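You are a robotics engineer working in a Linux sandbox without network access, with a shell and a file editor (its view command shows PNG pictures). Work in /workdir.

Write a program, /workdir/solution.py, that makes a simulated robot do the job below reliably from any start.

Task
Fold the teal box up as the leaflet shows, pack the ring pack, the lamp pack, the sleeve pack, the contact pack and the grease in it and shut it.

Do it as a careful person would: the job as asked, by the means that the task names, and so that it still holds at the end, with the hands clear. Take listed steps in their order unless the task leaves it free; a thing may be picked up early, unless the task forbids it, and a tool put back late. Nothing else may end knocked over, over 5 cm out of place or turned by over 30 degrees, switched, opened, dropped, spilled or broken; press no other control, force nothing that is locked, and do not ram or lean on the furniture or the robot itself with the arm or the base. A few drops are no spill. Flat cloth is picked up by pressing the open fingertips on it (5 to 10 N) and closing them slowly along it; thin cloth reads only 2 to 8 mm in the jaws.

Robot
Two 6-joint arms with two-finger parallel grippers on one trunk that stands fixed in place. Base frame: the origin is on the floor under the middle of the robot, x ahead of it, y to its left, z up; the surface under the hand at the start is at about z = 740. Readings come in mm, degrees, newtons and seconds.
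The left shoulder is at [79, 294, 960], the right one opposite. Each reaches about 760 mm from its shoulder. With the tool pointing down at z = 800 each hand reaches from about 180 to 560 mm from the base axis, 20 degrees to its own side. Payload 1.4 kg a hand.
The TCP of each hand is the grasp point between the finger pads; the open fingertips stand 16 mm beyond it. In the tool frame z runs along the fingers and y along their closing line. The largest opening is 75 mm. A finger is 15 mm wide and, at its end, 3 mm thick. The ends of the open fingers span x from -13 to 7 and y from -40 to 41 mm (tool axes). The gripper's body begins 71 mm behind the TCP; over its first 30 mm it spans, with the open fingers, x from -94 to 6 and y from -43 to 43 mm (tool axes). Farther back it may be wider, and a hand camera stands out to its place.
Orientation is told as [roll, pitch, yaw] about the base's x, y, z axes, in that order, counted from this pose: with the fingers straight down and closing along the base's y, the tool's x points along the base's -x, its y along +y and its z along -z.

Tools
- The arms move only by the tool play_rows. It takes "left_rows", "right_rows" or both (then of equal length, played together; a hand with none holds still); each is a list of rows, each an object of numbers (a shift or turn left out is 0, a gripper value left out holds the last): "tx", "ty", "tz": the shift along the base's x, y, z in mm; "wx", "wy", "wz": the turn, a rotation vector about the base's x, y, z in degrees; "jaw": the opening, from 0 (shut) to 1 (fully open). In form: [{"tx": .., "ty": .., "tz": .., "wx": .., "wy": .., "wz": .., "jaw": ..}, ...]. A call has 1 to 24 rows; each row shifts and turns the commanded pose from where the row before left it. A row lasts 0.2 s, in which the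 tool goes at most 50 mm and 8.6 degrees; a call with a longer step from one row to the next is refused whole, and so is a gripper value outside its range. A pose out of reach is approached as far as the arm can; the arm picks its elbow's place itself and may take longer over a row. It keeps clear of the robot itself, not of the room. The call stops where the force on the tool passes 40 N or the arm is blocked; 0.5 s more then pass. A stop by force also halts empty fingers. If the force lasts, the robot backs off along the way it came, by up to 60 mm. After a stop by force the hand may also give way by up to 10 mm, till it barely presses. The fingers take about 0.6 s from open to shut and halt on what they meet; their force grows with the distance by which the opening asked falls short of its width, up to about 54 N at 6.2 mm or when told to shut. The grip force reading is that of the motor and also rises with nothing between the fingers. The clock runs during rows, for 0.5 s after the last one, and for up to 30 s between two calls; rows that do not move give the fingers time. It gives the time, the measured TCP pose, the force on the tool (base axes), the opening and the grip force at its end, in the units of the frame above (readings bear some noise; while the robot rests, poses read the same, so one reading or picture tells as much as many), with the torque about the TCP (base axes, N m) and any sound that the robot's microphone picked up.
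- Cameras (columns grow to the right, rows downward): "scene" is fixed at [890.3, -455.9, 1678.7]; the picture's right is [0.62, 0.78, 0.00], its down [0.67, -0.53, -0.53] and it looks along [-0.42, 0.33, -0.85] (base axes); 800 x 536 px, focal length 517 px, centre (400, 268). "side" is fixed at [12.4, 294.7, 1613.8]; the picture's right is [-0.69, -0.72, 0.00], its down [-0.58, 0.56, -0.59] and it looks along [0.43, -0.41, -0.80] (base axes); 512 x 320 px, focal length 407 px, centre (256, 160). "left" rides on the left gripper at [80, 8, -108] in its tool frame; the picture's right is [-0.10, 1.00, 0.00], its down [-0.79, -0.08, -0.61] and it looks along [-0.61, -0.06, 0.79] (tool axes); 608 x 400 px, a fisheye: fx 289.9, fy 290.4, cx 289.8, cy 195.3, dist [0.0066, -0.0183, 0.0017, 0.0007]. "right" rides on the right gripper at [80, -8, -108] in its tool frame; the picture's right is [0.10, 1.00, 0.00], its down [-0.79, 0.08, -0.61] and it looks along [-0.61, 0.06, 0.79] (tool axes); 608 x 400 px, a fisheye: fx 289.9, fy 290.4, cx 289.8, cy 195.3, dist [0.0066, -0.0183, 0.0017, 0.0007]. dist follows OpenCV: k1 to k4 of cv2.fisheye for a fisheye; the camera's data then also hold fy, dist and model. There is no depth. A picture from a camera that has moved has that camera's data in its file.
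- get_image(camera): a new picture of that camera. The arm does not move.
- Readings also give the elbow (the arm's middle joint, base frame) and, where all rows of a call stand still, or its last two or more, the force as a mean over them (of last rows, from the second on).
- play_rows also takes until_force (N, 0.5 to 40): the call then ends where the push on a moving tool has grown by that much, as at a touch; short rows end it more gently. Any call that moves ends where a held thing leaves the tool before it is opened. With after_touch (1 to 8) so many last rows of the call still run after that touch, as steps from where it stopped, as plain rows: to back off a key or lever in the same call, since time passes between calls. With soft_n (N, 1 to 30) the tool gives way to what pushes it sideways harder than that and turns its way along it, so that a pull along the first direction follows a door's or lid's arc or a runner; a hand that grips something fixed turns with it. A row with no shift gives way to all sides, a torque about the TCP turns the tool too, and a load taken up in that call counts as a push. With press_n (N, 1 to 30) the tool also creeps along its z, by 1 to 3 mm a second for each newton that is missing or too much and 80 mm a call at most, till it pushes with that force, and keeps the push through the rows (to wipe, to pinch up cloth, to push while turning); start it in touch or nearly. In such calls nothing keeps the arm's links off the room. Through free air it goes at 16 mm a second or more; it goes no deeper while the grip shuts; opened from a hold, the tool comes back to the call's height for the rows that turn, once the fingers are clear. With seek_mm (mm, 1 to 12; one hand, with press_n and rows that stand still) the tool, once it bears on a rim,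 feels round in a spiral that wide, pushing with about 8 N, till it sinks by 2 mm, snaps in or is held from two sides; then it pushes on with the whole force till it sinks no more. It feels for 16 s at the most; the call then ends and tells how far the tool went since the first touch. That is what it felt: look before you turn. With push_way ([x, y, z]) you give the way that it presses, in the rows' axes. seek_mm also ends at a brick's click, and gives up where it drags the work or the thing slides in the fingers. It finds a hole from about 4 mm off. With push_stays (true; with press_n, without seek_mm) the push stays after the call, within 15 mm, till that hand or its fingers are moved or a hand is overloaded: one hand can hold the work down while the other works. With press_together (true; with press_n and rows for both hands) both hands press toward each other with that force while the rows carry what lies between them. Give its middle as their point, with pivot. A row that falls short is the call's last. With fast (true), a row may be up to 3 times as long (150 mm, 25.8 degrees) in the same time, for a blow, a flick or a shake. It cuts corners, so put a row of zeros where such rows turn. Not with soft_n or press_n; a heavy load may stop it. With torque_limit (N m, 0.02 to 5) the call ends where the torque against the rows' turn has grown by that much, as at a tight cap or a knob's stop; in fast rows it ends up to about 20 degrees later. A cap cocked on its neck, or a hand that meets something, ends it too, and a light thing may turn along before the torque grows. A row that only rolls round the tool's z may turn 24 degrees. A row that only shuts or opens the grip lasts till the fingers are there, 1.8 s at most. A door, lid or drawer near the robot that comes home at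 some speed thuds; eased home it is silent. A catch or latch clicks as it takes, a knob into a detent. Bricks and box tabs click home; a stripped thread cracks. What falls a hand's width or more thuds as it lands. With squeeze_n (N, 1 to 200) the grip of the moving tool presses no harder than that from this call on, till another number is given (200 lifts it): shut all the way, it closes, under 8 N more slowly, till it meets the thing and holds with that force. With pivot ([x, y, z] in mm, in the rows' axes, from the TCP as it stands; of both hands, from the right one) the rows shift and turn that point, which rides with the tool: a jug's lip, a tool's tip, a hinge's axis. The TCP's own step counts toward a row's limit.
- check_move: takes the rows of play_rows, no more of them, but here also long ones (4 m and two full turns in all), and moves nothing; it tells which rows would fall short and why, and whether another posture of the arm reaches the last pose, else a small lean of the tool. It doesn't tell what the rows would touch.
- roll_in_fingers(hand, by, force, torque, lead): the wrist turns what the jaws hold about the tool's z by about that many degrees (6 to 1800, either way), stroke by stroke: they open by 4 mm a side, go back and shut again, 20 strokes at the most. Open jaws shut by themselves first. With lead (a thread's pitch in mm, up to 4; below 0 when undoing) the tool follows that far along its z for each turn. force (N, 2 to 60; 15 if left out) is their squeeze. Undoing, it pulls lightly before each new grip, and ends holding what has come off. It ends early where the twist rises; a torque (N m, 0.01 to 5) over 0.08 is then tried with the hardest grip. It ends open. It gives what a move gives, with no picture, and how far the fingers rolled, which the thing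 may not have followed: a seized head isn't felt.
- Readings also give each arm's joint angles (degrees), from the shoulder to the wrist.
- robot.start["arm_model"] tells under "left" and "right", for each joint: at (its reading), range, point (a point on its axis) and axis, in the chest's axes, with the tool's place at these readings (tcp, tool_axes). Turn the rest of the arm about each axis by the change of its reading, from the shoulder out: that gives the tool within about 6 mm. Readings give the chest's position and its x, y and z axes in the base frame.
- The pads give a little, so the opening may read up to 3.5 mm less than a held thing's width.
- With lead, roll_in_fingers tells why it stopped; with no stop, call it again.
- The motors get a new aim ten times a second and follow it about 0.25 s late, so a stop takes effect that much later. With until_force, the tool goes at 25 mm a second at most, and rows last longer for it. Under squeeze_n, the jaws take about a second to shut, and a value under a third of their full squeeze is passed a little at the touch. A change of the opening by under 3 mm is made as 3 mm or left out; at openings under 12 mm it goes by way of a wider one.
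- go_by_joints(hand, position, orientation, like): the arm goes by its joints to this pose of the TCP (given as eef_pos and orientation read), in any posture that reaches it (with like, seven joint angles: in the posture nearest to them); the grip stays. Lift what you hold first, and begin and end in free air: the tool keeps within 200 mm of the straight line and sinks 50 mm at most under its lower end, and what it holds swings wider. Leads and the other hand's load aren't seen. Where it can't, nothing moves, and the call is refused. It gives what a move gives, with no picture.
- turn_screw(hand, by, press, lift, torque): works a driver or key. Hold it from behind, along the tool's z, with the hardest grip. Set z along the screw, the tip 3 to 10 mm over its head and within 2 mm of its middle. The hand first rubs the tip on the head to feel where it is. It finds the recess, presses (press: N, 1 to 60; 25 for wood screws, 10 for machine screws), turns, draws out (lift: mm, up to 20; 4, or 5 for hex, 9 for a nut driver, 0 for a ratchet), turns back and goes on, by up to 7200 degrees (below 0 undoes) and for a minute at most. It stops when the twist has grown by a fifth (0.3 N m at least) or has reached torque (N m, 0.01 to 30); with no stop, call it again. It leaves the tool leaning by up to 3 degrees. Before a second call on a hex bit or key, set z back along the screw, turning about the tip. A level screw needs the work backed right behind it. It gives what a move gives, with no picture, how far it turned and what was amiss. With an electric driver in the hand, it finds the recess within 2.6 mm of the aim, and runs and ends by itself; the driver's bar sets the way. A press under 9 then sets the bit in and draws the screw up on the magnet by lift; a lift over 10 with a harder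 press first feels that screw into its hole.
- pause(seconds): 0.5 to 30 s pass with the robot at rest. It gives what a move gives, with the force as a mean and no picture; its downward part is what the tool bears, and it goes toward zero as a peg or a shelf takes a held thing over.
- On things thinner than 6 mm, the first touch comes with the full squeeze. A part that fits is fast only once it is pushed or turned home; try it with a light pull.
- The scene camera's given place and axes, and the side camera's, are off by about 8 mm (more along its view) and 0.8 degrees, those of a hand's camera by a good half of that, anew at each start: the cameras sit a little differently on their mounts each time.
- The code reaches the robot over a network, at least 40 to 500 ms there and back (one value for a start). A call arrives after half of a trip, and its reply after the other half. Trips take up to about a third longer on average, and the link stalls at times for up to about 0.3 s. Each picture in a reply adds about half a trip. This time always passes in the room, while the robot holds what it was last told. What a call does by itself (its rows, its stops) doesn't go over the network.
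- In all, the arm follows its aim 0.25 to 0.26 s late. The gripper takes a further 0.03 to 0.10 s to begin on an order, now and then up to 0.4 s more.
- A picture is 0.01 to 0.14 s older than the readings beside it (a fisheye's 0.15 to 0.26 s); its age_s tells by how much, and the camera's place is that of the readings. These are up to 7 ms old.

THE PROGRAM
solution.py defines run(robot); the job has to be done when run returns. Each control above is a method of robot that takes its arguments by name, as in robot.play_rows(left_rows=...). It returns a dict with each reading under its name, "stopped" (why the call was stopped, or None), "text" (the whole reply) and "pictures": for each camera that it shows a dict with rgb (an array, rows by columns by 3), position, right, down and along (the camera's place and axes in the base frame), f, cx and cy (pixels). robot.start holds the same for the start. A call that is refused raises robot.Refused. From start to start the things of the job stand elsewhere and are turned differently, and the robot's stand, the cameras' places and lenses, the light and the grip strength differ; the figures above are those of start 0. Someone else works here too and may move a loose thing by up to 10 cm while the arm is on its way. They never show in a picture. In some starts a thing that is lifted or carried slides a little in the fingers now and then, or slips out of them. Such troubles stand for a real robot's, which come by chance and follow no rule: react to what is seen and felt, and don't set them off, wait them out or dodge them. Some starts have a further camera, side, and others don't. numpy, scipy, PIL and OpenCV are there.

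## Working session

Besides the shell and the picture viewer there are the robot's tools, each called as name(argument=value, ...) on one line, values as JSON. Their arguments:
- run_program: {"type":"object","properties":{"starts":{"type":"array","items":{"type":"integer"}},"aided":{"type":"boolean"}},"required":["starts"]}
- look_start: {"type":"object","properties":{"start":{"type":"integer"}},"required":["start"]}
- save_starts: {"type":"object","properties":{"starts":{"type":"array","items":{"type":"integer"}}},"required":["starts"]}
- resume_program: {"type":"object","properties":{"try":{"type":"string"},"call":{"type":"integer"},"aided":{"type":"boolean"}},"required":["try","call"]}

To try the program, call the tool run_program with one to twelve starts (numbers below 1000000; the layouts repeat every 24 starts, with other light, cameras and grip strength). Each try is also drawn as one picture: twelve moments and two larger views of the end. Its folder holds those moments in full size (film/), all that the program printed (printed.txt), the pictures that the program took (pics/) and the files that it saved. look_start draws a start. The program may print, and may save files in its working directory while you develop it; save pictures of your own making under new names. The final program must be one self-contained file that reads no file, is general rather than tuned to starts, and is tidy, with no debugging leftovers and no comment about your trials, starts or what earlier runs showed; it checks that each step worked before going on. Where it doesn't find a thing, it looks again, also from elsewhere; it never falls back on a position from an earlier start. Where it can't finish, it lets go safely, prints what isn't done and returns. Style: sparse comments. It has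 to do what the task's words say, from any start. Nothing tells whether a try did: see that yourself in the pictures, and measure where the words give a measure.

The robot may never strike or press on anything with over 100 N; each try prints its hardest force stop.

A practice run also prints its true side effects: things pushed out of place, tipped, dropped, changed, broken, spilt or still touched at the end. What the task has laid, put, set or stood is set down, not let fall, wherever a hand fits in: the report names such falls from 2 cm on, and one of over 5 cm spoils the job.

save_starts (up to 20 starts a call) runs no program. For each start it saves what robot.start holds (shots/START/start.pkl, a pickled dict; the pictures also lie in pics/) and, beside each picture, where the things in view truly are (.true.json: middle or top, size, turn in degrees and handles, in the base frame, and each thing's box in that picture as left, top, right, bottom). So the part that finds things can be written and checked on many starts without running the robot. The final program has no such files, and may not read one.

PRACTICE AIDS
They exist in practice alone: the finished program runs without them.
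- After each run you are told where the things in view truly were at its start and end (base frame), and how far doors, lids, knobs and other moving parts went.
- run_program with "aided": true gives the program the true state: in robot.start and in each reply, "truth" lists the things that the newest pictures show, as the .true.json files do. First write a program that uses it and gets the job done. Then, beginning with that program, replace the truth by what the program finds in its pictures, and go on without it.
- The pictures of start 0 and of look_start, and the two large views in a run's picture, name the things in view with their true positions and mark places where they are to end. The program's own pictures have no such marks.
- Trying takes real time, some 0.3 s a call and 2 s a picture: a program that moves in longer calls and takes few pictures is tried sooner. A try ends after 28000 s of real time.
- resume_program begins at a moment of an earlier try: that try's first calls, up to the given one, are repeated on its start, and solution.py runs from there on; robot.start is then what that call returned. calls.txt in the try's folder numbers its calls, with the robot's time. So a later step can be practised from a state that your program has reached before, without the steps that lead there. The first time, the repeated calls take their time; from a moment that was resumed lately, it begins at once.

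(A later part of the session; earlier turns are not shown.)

```bash
cd /workdir && cat src/f_fold.py
```

```text
# ---------------------------------------------------------------- folding

GRIP_X = 30   # where along the front wall the left hand works


def ear_way(s, splay, ramp, side, ear, jaw=None):
    """The left hand on a front ear, with the blank's front end raised to a ramp."""
    T, S = turn(X, -ramp), turn(Y, -s * side) @ turn(X, -ear)
    p = vec(0, 139, 1.5) + T @ (vec(s * 101.5, -222, 0) + S @ vec(s * 33, -39, 0))
    return Way(p, T @ S @ turn(Z, -s * splay) @ np.array([-s * X, s * Z, Y]).T, jaw, at=TIP)


def side_way(angle, press=0):
    S = turn(Y, 90 - angle)
    return Way(vec(101.5, 35, 1.5) + S @ Z * 28, S @ astride(0, -90, 0, -20), force=-Z * press, at=TIP)


def rolling_way(front, inner, r, roll, pitch, jaw, push):
    """The left hand's inner finger on the inner wall, r from its crease."""
    def along(a):
        return turn(X, -a) @ -Y

    normal = along(front + inner + 90)
    p = vec(GRIP_X, -86.8, 1.5) + along(front) * 52.9 + along(front + min(inner, 90)) * 6.8 + along(front + inner) * r
    return Way(p - normal * 1.5, astride(270, -90, roll, pitch), jaw, normal * push, finger(-1, jaw))


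def hooking_way(front, roll, pitch, jaw):
    """The left hand's outer finger under the front wall."""
    p = vec(GRIP_X, -86.8, 1.5) + turn(X, -front) @ vec(0, -38, -2)
    return Way(p, astride(270, -90, roll, pitch), jaw, turn(X, -front) @ Z * 2.5, finger(1, jaw))


def wall_way(x, pitch, z=26):
    return Way(vec(x, -83.3, z), astride(270, -90, 0, pitch), at=TIP)


def tipped(way, roll, nose):
    """The waypoint, carried along as the tray is tipped on its side's edge and on its front edge."""
    T, O = turn(Y, roll) @ turn(X, nose), vec(103 * np.sign(roll), -88, 0)
    return Way(O + T @ (way.point - O), T @ way.R, way.jaw, way.force, way.at)


def lid_way(back, lid, tilt, along, x, off=5, force=None):
    """The right hand's fingertips on the lid's outside."""
    p = vec(0, 86.4, 1.5) + turn(X, back) @ Y * 52.8 + turn(X, back + lid) @ vec(x, along, -off)
    return Way(p, astride(np.interp(lid, (12, 54), (15, 55)), 90, -tilt, 0), force=force, at=TIP)


class Folder(Goods):
    # -------- the flat blank

    def purchase(self, h, spots, shift, spin):
        """Where a fingertip takes the blank, and the share of the way that it goes before it creeps off the card."""
        def rate(p):
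            creep = (turn(Z, spin) @ p + shift - p)[:2] * .33 + 1e-6
            share = min(1, *((np.where(creep > 0, (86, 290), (-86, -186)) - p[:2]) / creep))
            return share - max(self.radial(h, p)[1] - 600, 0) / 60 - np.linalg.norm(p[:2] - spots[0]) / 500, share, p

        return max((rate(vec(*spot, CARD)) for spot in spots), key=lambda rated: rated[0])[1:]

    def bring(self, x, y, yaw, slack=16):
        """Slides the blank under the fingertips of both hands."""
        for attempt in range(8):
            shift, spin = self.offset(x, y, yaw)
            if np.linalg.norm(shift) < slack + attempt and abs(spin) < (slack + attempt) / 3:
                return
            pull, twirl = shift * 1.3 + unit(shift) * 3, spin * 1.55 + np.sign(spin)
            takes = {"left": self.purchase("left", list(itertools.product((70, 35, 0, -35), (-170, -145, -120))), pull, twirl),
                     "right": self.purchase("right", list(itertools.product((-50, 0, 50), (130, 180, 230))), pull, twirl)}
            share = min(take[0] for take in takes.values())
            n = int((np.linalg.norm(pull) / 24 + abs(twirl) / 6) * share) + 2
            paths = {h: [turn(Z, twirl * k) @ p + pull * k for k in np.linspace(0, share, n + 1)] for h, (_, p) in takes.items()}
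            self.rise(*HANDS)
            self.fly(**{h: [Way(P[0] + Z * 90, self.lean(h, P[0]), 0, at=TIP)] for h, P in paths.items()})
            self.go(**{h: landing(P[0]) + [Way(P[0], force=-Z * 9)]
                       + [Way(b, self.lean(h, b), force=unit(b - a) * 5 - Z * 9) for a, b in zip(P, P[1:])]
                       + [Way(force=-Z * 9), Way(), Way(P[-1] + Z * 25), Way(P[-1] + Z * 100)] for h, P in paths.items()})
            self.put(*self.world(shift * share)[:2], self.state[BOX][2] + spin * share)
            self.look("right", 0, 160, 16 + np.linalg.norm(shift) / 6 + abs(spin) / 2)
            self.look("left", 0, -120, 0)
        raise Trouble("the blank could not be slid into place")

    def crack(self, s):
        """One fingertip holds the side down while the other takes its front ear up a little."""
        edge = vec(124 * s, -152.5, -1.5)

        def posture(body, roll, pitch, jaw, press, y):
            return Way(vec(edge[0], y, 0), astride(270, body, roll, pitch), None, -Z * press, finger(np.sign(body), jaw))

        body, low = self.easiest("right", lambda body, pitch: [posture(body, -8, pitch, 75, 0, -71), posture(body, 15, pitch, 70, 18, -58)],
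                                 lambda body, pitch: abs(pitch) * .3 + (body > 0), (90, -90), range(-24, 25, 4))
        top, high = self.easiest("right", lambda top, pitch: [posture(body, top, pitch, 55, 11, -63)],
                                 lambda top, pitch: abs(pitch - low) * .1 + (50 - top) * .4, (50, 42), range(-16, 17, 4))
        inner = np.sign(body)

        def way(roll, span, jaw, press):
            R = astride(270, body, roll, np.interp(roll, (15, top), (low, high)))
            return Way(pin, R, jaw, (Y * .1 - Z) * press, finger(inner, span))

        self.fly(right=[Way(edge + Z * 95, astride(270, body, -8, low), 75, at=finger(-inner, 75))])
        self.go(right=landing(edge) + [Way(edge + Y * k, force=Y * 2 - Z * 2.5) for k in (0, 6, 12)])
        self.urge("right", Way(edge + Y * 10, force=Y * 2 - Z * 2.5), Y, 9, 2, 30)
        pin = self.tip("right", finger(inner, 75)) * [1, 1, 0] + Z * 3
        self.go(right=[way(-4, 75, 75, 6), way(-4, 75, 75, 20)], step=25)
        self.go(right=[way(-4, 72, 0, 20)] * 5, squeeze_n=8)
        span, roll = self.opening("right"), -4
        if span > 45:
            with contextlib.suppress(Trouble):
                self.go(right=[way(roll := a, np.interp(a, (-4, top), (span, span - 14)), 0, np.interp(a, (15, top), (20, 11)))
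                               for a in np.linspace(-4, top, 10)[1:]])
        self.go(right=[way(roll, w, 75, 3) for w in np.linspace(self.opening("right"), 75, 4)[1:]]
                + [Way(pin + Z * 25), Way(pin + Z * 110, way(15, 0, 0, 0).R)], squeeze_n=200)
        self.measure("right", END[s] + " front ear", 15, 12, 90 * s, -70, 8)

    def twist(self, s):
        """The left hand takes the ear by its faces, lifts the blank's front end and turns the side up."""
        ear = END[s] + " front ear"
        place = max(BENCH[0], np.polyval(self.edge, -70) + 170) if s > 0 else BENCH[0], *BENCH[1:]
        self.bring(*place, 8)
        for _ in range(5):
            if self.angles[ear] < 12:
                self.bring(*place, 14)
                self.park("left")
                self.rise("right")
                self.crack(s)
        if self.angles[ear] < 8:
            raise Trouble(f"the {ear} stays flat")
        self.hold("right", vec(0, 200, 3), 24)
        self.look("left", 60 * s, -110)
        # Left bent inward, the ear would dig into the front wall when the side is laid over.
        flex = 125 if s > 0 else 20
        turns = [(22 * k, 0, 30 * (1 - k)) for k in (.3, .6, 1)] + [
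            (22, a, min(abs(a - flex) * .8 - 22, 0)) for a in (*range(5, 126, 15), 125, 105, 85)]
        splay, = self.easiest("left", lambda splay: [ear_way(s, splay, *at) for at in [(0, 0, 30)] + turns[2::2] + turns[11:12]],
                              lambda splay: abs(splay - 4) / 5, range(-8, 21, 4))
        grip = ear_way(s, splay, 0, 0, 30, 34)
        self.fly(left=[Way(grip.point + vec(0, -60, 60), grip.R, 34, at=TIP)])
        self.go(left=[Way(grip.point + vec(0, -58, 22)), Way(grip.point + vec(0, -42, 8))], step=12)
        self.trim("left")
        self.go(left=[Way(grip.point + vec(0, -30, 3)), grip], step=10)
        self.expect(ear, 10, 12)
        self.pinch("left", ear)
        self.go(left=[ear_way(s, splay, *at) for at in turns], step=30)
        rest = ear_way(s, splay, 22, 65, 0)
        self.go(left=[rest] + [Way(jaw=22)] * 3 + [backed(rest, 35, 22), Way(backed(rest, 35, 22).point + Z * 50)])
        self.expect(ear, 0, 12)
        self.measure("left", END[s] + " side", 60, 25, 60 * s, -60, 8)

    def lay(self, name, along, press, dwell):
        """The right hand lays a standing flap right over, so that it springs back to upright."""
        O, out = crease(name)
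        O, e = O + Y * along, heading(out)
        start = O + e * 45 + Z * 30
        body, roll, pitch = self.easiest(
            "right", lambda *how: [Way(p, astride(out, *how), at=TIP) for p in (start, start + Z * 60, O - e * 50)],
            lambda body, roll, pitch: (abs(roll + 10) + abs(pitch)) / 10, (90, -90), range(-30, 31, 10), range(-30, 31, 10))
        self.fly(right=[Way(start + Z * 65, astride(out, body, roll, pitch), 0, at=TIP)])
        self.go(right=[Way(start), Way(O + e * 15 + Z * 30)], step=15)
        extra = self.urge("right", Way(O - e * 15 + Z * 30, force=-e * 2.5 - Z), -e, 0, 3, 30)
        extra = self.urge("right", Way(O - e * 28 + Z * 21, force=-e * 3 - Z * 3), -e, extra, 3, 30)
        self.go(right=[Way(O - e * (29 + extra * k) + Z * z, force=-e * f - Z * 5) for z, k, f in ((15, .8, 2.2), (10, .6, 1.4), (6, .4, .7))]
                + [Way(force=-Z * press)] * dwell, step=6)
        self.go(right=[Way(O + e * x + Z * z) for x, z in ((-20, 25), (10, 38), (35, 50), (35, 100))], step=20)

    def set_side(self, s):
        self.bring(*BENCH)
        self.hold("left", vec(0, -170, 3), 24)
        self.look("right", 60 * s, 40)
        self.lay(END[s] + " side", 0, 10, 8)
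        self.expect(END[s] + " front ear", 0, 10)
        self.measure("right", END[s] + " side", 80, 20, 60 * s, 40, 8)

    def sweep(self, h, s, t, first, last):
        """Shut fingertips, low on the ear, swing it round the side's end."""
        O = vec(s * 101.5, t * 83, 16)

        def point(a, off):
            return O + turn(Z, s * t * a) @ vec(s * off, t * 39, 0)

        def slant(a, p):
            toward = 180 + t * 90 + s * t * np.interp(a, (0, 170), (-15, 25))
            return self.easiest(h, lambda body, tilt: [Way(p, tool(body, tilt, body), at=TIP)],
                                lambda body, tilt: abs(body - toward) * .12 + abs(tilt - 40) * .2,
                                range(110 + t * 90, 251 + t * 90, 10), (26, 33, 40, 46))

        start, ends = point(first, 34), (first, 90, last)
        slants = np.array([slant(first, start), slant(90, point(90, 5)), slant(last, point(last, 5))])
        ways = []
        for a in (*range(first, last - 5, 15), last):
            body, tilt = (np.interp(a, ends, column) for column in slants.T)
            ways.append(Way(point(a, 5), tool(body, tilt, body), force=unit(point(a, 0) - point(a, 5)) * np.interp(a, (130, 174), (1.5, 3))))
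        self.fly(**{h: [Way(start + Z * 80, ways[0].R, 0, at=TIP)]})
        self.go(**{h: [Way(start + Z * 10), Way(start)] + ways + [Way(force=ways[-1].force)] * 4}, step=20)
        back = [Way(way.point, way.R) for way in ways[-2:0:-2]]
        self.go(**{h: back + [Way(start, ways[0].R), Way(start + Z * 85)]}, step=25)

    def fold_ear(self, s, t):
        h = "right" if t > 0 else "left"
        self.bring(*BENCH)
        if t > 0:
            self.hold("left", vec(0, -170, 3), 24)
        else:
            self.hold("right", vec(0, 62, 3), 24, tool(200, 24, 235))
        name = END[s] + (" back ear" if t > 0 else " front ear")
        # Swept farther, the ear would push its side outward, and it would no longer spring against the front wall.
        self.sweep(h, s, t, 0, 136 if (s, t) == (1, -1) else 112)
        self.measure(h, name, 65, 30, 60 * s, 110 * t, 6)

    def roll_front(self):
        """The right hand keeps the near side upright while the left rolls the front wall over the ears."""
        self.bring(*BENCH)
        self.rise(*HANDS)
        self.look("right", 40, 40)
        front, hooked = self.angles["front"], self.angles["rim"] + self.angles["inner"] > 40
        grip, at = side_way(80), finger(1, 75 * hooked)
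        self.fly(right=[backed(grip, 75, 45)], left=[Way(vec(GRIP_X, -250, 110), astride(270, -90, -56, 0), 75 * hooked, at=at)])
        self.go(right=[grip], left=[Way(vec(GRIP_X, -240, 45))], step=20)
        self.pinch("right", "near side")
        if front < 25:
            O, T = vec(-60, 330, 0), rotvec(unit(vec(-1, -.3, 0)) * 4.5)
            self.go(right=[Way(O + T @ (grip.point - O), T @ grip.R)], step=8)
        y = -135 if hooked else -180
        self.go(left=[Way(vec(GRIP_X, y - 35, 12)), Way(vec(GRIP_X, y, 10))], step=15)
        # Leaning out, the side holds its ear high enough for the front wall to push it in.
        self.go(right=[grip, side_way(72, 16)], left=[Way(vec(GRIP_X, y + 2, 20))], step=8)
        for name, angle in (("front", 50), ("rim", 40), ("inner", 40)):
            self.expect(name, angle, 35)
        if hooked:
            first = [hooking_way(*row) for row in ((35, -56, 0, 75), (50, -54, -2, 75), (62, -48, -5, 75), (74, -42, -10, 75))]
            then = [hooking_way(*row) for row in ((84, -36, -16, 75), (92, -32, -22, 75), (92, -30, -24, 56), (92, -15, -24, 56))]
        else:
            first = [rolling_way(front, inner, 33, roll, pitch, 0, 1.5) for front, inner, roll, pitch in (
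                (20, 8, -56, 0), (30, 8, -52, 0), (40, 8, -48, 0), (50, 10, -44, -2), (62, 12, -40, -5), (74, 14, -34, -8))]
            then = [rolling_way(*row) for row in (
                (87, 18, 36, -28, -11, 15, 2), (90, 32, 36, -24, -14, 30, 3), (90, 46, 38, -21, -16, 45, 3.5),
                (90, 60, 40, -18, -20, 54, 4), (90, 75, 42, -15, -24, 56, 5))]
        self.go(left=first, step=15)
        # Leaning in, it would stand in the rim's way.
        self.go(right=[side_way(88, 16)] * 2, step=8)
        self.go(left=then, step=15)
        self.turn_inner_wall_down(90 if hooked else 74)
        with contextlib.suppress(Trouble):
            self.go(right=[Way(), Way(), Way(jaw=35), Way(), Way(), Way(vec(101, 58, 40), astride(0, -90, 0, -27)),
                           Way(vec(101, 70, 66), astride(-7, -90, 0, -27)), Way(vec(110, 92, 110), astride(-15, -90, 0, -24))], step=25)
        self.park("right")

    def turn_inner_wall_down(self, inner):
        """Goes by how far the finger has sunk. Easing off frees an ear that has got under the wall."""
        def way(inner, push):
            return rolling_way(90, inner, 40, np.interp(inner, (75, 140), (-15, -5)), -24, 15 + 40 * np.sin(np.radians(inner)), push)

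        for push in range(5, 14):
            self.go(left=[way(inner + more, push) for more in (7, 14, 21, 28, 28)], step=10)
            if self.tip("left", finger(1, self.opening("left")))[1] < -119:
                raise Trouble("the front wall fell back")
            sunk = 56 - self.tip("left", self.want["left"].at)[2]
            inner = 90 + np.degrees(np.arcsin(np.clip(sunk / 40, -.4, .9)))
            if inner > 110:
                break
            self.go(left=[way(inner - 15, 0), Way()], step=10)
        else:
            raise Trouble("the inner wall sticks")
        self.urge("left", Way(vec(GRIP_X, -78, 8), astride(270, -90, -4, -24), 34, -Z * 3, TIP), -Z, 0, 4, 25)
        self.go(left=[Way(vec(GRIP_X, -83, 8), jaw=0, force=-Z * 2)] * 5, squeeze_n=200)

    def press_tabs(self, x, pitch, z):
        """Pinching the double wall lightly, the left hand leans along it till the gripper's rail bears on the rim."""
        self.go(left=[Way(jaw=0)] * 2, squeeze_n=8)
        self.go(left=[wall_way(x + (42 - x) * k, pitch + (20 - pitch) * k, z + (23 - z) * k * k) for k in np.linspace(0, 1, 7)[1:]])
        for press in (18, 28, 35, 41):
            if press < 30 or self.clicks < 2:
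                self.go(left=[Way(force=-Z * press, at=vec(-88, 0, -72))] * 5, step=8)
        self.go(left=[Way(force=self.axes.T @ self.want["left"].force)] * 24)
        self.go(left=[Way(at=TIP), Way()] + [Way(jaw=75)] * 4 + [Way(vec(GRIP_X, -83, 110))], step=15, squeeze_n=200)
        self.holding.clear()

    def lock_front(self):
        if self.angles["front"] > 10:
            for name in ("front", "rim", "inner"):
                self.expect(name, 65, 30)
            self.look("left", 0, 50)
        upright = self.angles["front"] > 78
        if upright:
            self.take_wall()
        else:
            self.roll_front()
        if not 6 < self.opening("left") < 13:
            raise Trouble("the inner wall is not down")
        self.slide(self.grip(), 405, -85, 205)
        self.press_tabs(*((35, -15, 26) if upright else (GRIP_X, -24, 9)))
        for name, angle in (("front", 90), ("rim", 80), ("inner", 100), *((f"{end} {part}", 90) for end in END.values() for part in ("side", "front ear"))):
            self.expect(name, angle, 2 if self.clicks else 35)
        self.look("left", 0, -60, 12)

    # -------- the tray

    def take_wall(self):
        """The left hand grips the front wall, unless it does already."""
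        if self.holding.get("left") != "wall":
            self.look("left", 0, -60)
            grip = wall_way(*self.easiest("left", lambda *how: [wall_way(*how), backed(wall_way(*how), 75, 44)],
                                          lambda x, pitch: abs(x - 25) / 10 + abs(pitch + 12) / 4, (25, 45), (-12, -20, -27)))
            self.fly(left=[backed(grip, 80, 44)])
            self.go(left=[grip], step=20)
            self.pinch("left", "front wall")
            self.holding["left"] = "wall"
        return self.grip()

    def grip(self):
        return Way(self.local(self.want["left"].point), self.axes.T @ self.want["left"].R, at=TIP)

    def leave_wall(self):
        self.go(left=[Way(jaw=40)] * 3 + [Way(self.tip("left") + Z * 85)])
        del self.holding["left"]

    def slide(self, grip, x, y, yaw):
        shift, spin = self.offset(x, y, yaw)
        n = int(np.linalg.norm(shift) / 25 + abs(spin) / 5) + 2
        ways = [Way(turn(Z, spin * k) @ grip.point + shift * k + Z * 3, turn(Z, spin * k) @ grip.R, at=TIP)
                for k in np.linspace(0, 1, n)[1:]]
        self.go(left=ways + [Way(ways[-1].point - Z * 3)], step=25)
        self.put(x, y, yaw)

    def move_tray(self, x, y, yaw):
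        """Slides the tray by its front wall and keeps hold of it."""
        for _ in range(3):
            shift, spin = self.offset(x, y, yaw)
            if np.linalg.norm(shift) < 14 and abs(spin) < 5:
                break
            grip = self.take_wall()
            self.slide(grip, x, y, yaw)
            if np.linalg.norm(grip.R[:, 2] - wall_way(25, -12).R[:, 2]) > .1:
                self.leave_wall()
            self.look("right", 0, 170, 12)
        return self.take_wall()

    def bend(self, name, place, first, last, pitch, most):
        """With the tray tipped so that the lid is in the air, the right hand turns one of its flaps up."""
        grip = self.move_tray(*place)
        O, out = crease(name)

        def face(angle, r=22, sag=0):
            u = turn(heading(out - 90), angle) @ heading(out)
            return Way(O + u * r - Z * sag, astride(out, 90, angle - 90, pitch), at=TIP)

        def attitude(k):
            return vec(*first) * (1 - k) + vec(*last) * k

        self.go(left=[tipped(grip, *attitude(0) * k) for k in (.25, .5, .75, 1)], step=20)
        start = Way(tipped(face(0, 30, 8), *first).point, tipped(face(38), *first).R, at=TIP)
        self.fly(right=[backed(start, 60, 64)])
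        self.go(right=[backed(start, 30, 64), start], step=20)
        self.go(right=[Way(jaw=0)] * 2 + [tipped(face(38, sag=8), *first)] * 4, squeeze_n=200)
        self.expect(name, 30, 30)
        if self.opening("right") > 1.2:
            shares, rest = np.linspace(0, 1, (most - 38) // 7 + 1)[1:], .56 * most
            self.go(right=[tipped(face(38 + (most - 38) * k, sag=8 * (1 - k)), *attitude(k)) for k in shares],
                    left=[tipped(grip, *attitude(k)) for k in shares])
            self.go(right=[tipped(face(a), *last) for a in np.linspace(most, rest, 10)[1:]] + [Way(jaw=30)] * 3
                    + [tipped(face(rest, 67), *last)])
            self.go(right=[Way(self.tip("right") + Z * 40)])
            self.go(left=[tipped(grip, *attitude(1) * k) for k in (.6, .3, 0)], step=20)
            self.expect(name, rest, 25)
        else:
            self.go(right=[Way(jaw=50)] * 2 + [backed(start, 70, 50)])
            self.go(left=[tipped(grip, *attitude(0) * k) for k in (.75, .5, .25, 0)], step=20)
        self.look("right", O[0] * .6, min(O[1], 260), 10)

    def set_back_ears(self):
        """With the sides locked, the back ears can be swept far enough to stay clear of the back wall."""
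        self.move_tray(*CREASING)
        self.go(left=[Way(force=-Z * 10)])
        for s in (-1, 1):
            self.sweep("right", s, 1, 45, 174)
            self.expect(END[s] + " back ear", 92, 6)
        self.go(left=[Way()])

    def set_wings(self):
        self.move_tray(*CREASING)
        self.park("right")
        self.leave_wall()
        p = vec(45, 25, 3)
        a = self.radial("left", p)[0]
        tilt, = self.easiest("left", lambda tilt: [Way(p + Z * up, tool(a, tilt, a), at=TIP) for up in (0, 95)],
                             lambda tilt: tilt / 2, range(6, 31, 4))
        self.hold("left", p, 28, tool(a, tilt, a))
        for s in (-1, 1):
            name = END[s] + " wing"
            if self.angles[name] <= 84:
                self.look("right", 0, 240, 6)
                self.lay(name, -5, 9, 12)
                self.expect(name, 85, 25)
        self.park("right")
        self.look("left", 40, 130, 8)

    def slip_under_lid(self, p, grip=None):
        """The right hand comes down beside the lid and reaches under it. Given a grip, the left tips the tray for that."""
        beside = p + heading(15) * 65
        self.fly(right=[Way(beside + Z * 120, astride(15, 90, -52, 0), 0, at=TIP)])
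        if grip:
            self.go(left=[tipped(grip, 0, nose) for nose in (4, 8, 12, 16, 19)], step=15)
        self.go(right=[Way(beside + Z * 8), Way(p)], step=20)

    def raise_back(self):
        grip, p = self.move_tray(*PACKING), vec(62, 220, 16)
        self.slip_under_lid(p, grip)
        self.go(left=[tipped(grip, 0, nose) for nose in (14, 8, 4, 0)] + [Way(force=-Z * 6)], right=[Way(p + Z * 25)], step=10)
        self.expect("back", 35, 25)
        self.expect("lid", 3, 8)
        self.go(right=[lid_way(back, back / 7, 52, 75, 55) for back in (25, 40, 55, 70, 82)]
                + [lid_way(90, 20, 52, 75, 55, force=-Y * 1.5)] + [Way(force=-Y * 1.5)] * 16, step=20)
        self.go(right=[lid_way(back, lid, 52, 100, 55, 22) for back, lid in ((75, 10), (55, 5), (42, 0))] + [Way(vec(150, 270, 150))],
                left=[Way()], step=20)
        self.park("right")
        self.leave_wall()
        self.look("left", 0, 20, 14)

    def shut(self):
        """The left hand stops the tray, then tucks the flap in while the right brings the lid down."""
        self.tucked = False
        self.look("left", 0, -40)
        nail = vec(-6, 0, 16)
        self.fly(left=[Way(vec(10, -125, 120), tool(90, 52, 90), 70, at=nail)])
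        self.go(left=[Way(vec(10, -110, 46)), Way(vec(10, -88, 46))], step=15)
        self.slip_under_lid(vec(62, 230, 25))
        self.expect("back", 60, 30)
        self.expect("lid", 50, 35)
        self.go(right=[lid_way(back, back / 7, 52, along, x) for back, along, x in ((28, 100, 55), (42, 105, 55), (56, 115, 45), (70, 125, 35))], step=20)
        self.go(right=[lid_way(82, 12, 50, 130, 25), lid_way(88, 24, 46, 130, 15)], left=[Way(force=Y)], step=20)
        self.go(right=[lid_way(88, 36, 42, 125, 12, 3), lid_way(88, 48, 38, 115, 12, 3)], step=15)
        self.go(left=[Way(vec(10, -130, 50)), Way(vec(10, -125, 75), tool(90, 40, 90))], step=20)
        self.go(right=[lid_way(90, 56, 36, 105, 12, 2, -Z)], step=10)
        extra = self.urge("right", lid_way(90, 63, 34, 95, 12, 2, -Z * 1.5), -Z, 0, 2)
        self.go(left=[Way(vec(10, -90, 76))], step=10)
        self.urge("left", Way(vec(10, -68, 76), force=Y * 2), Y, 0, 2)
        self.urge("right", lid_way(90, 79, 32, 95, 12, 2, -Z * 2.5), -Z, extra, 2, 14)
        self.go(left=[Way(vec(10, -100, 80)), Way(vec(10, -140, 100))], step=15)
        self.go(right=[lid_way(90, 90, 30, 95, 12, 1.5, -Z * 5)], step=8)
        self.tucked = self.tip("right")[2] < 72
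        if self.tucked:
            self.go(right=[Way(force=-Z * 12)] * 20, step=10)
            self.go(right=[Way(), Way(self.tip("right") + Z * 10), Way(self.tip("right") + Z * 110)], step=15)
        else:
            self.go(right=[lid_way(*row) for row in ((90, 66, 34, 95, 12, 10), (88, 48, 38, 115, 12, 12), (80, 36, 46, 130, 15, 16),
                                                     (60, 28, 52, 115, 45, 22), (35, 20, 52, 100, 55, 30))]
                    + [Way(vec(150, 290, 150))], step=20)
        self.park("right")
        for name, angle in (("back", 35), ("lid", 30), ("flap", 65)):
            self.expect(name, *((90, 15) if self.tucked else (angle, 25)))
        self.look("left", 0, 0, 14)

    def is_shut(self):
        """The lid went all the way down, it still lies there, and none of the goods shows."""
        if not self.tucked or self.angles["back"] + self.angles["lid"] < 166:
            return False
        self.fly(left=self.above("left", vec(0, 0, 0)))
        view = self.view("left")
        return not any(self.in_tray(x, y) for name in GOODS for _, x, y, _ in view.spot(name, self.camera(view), TABLE + CARD))
```

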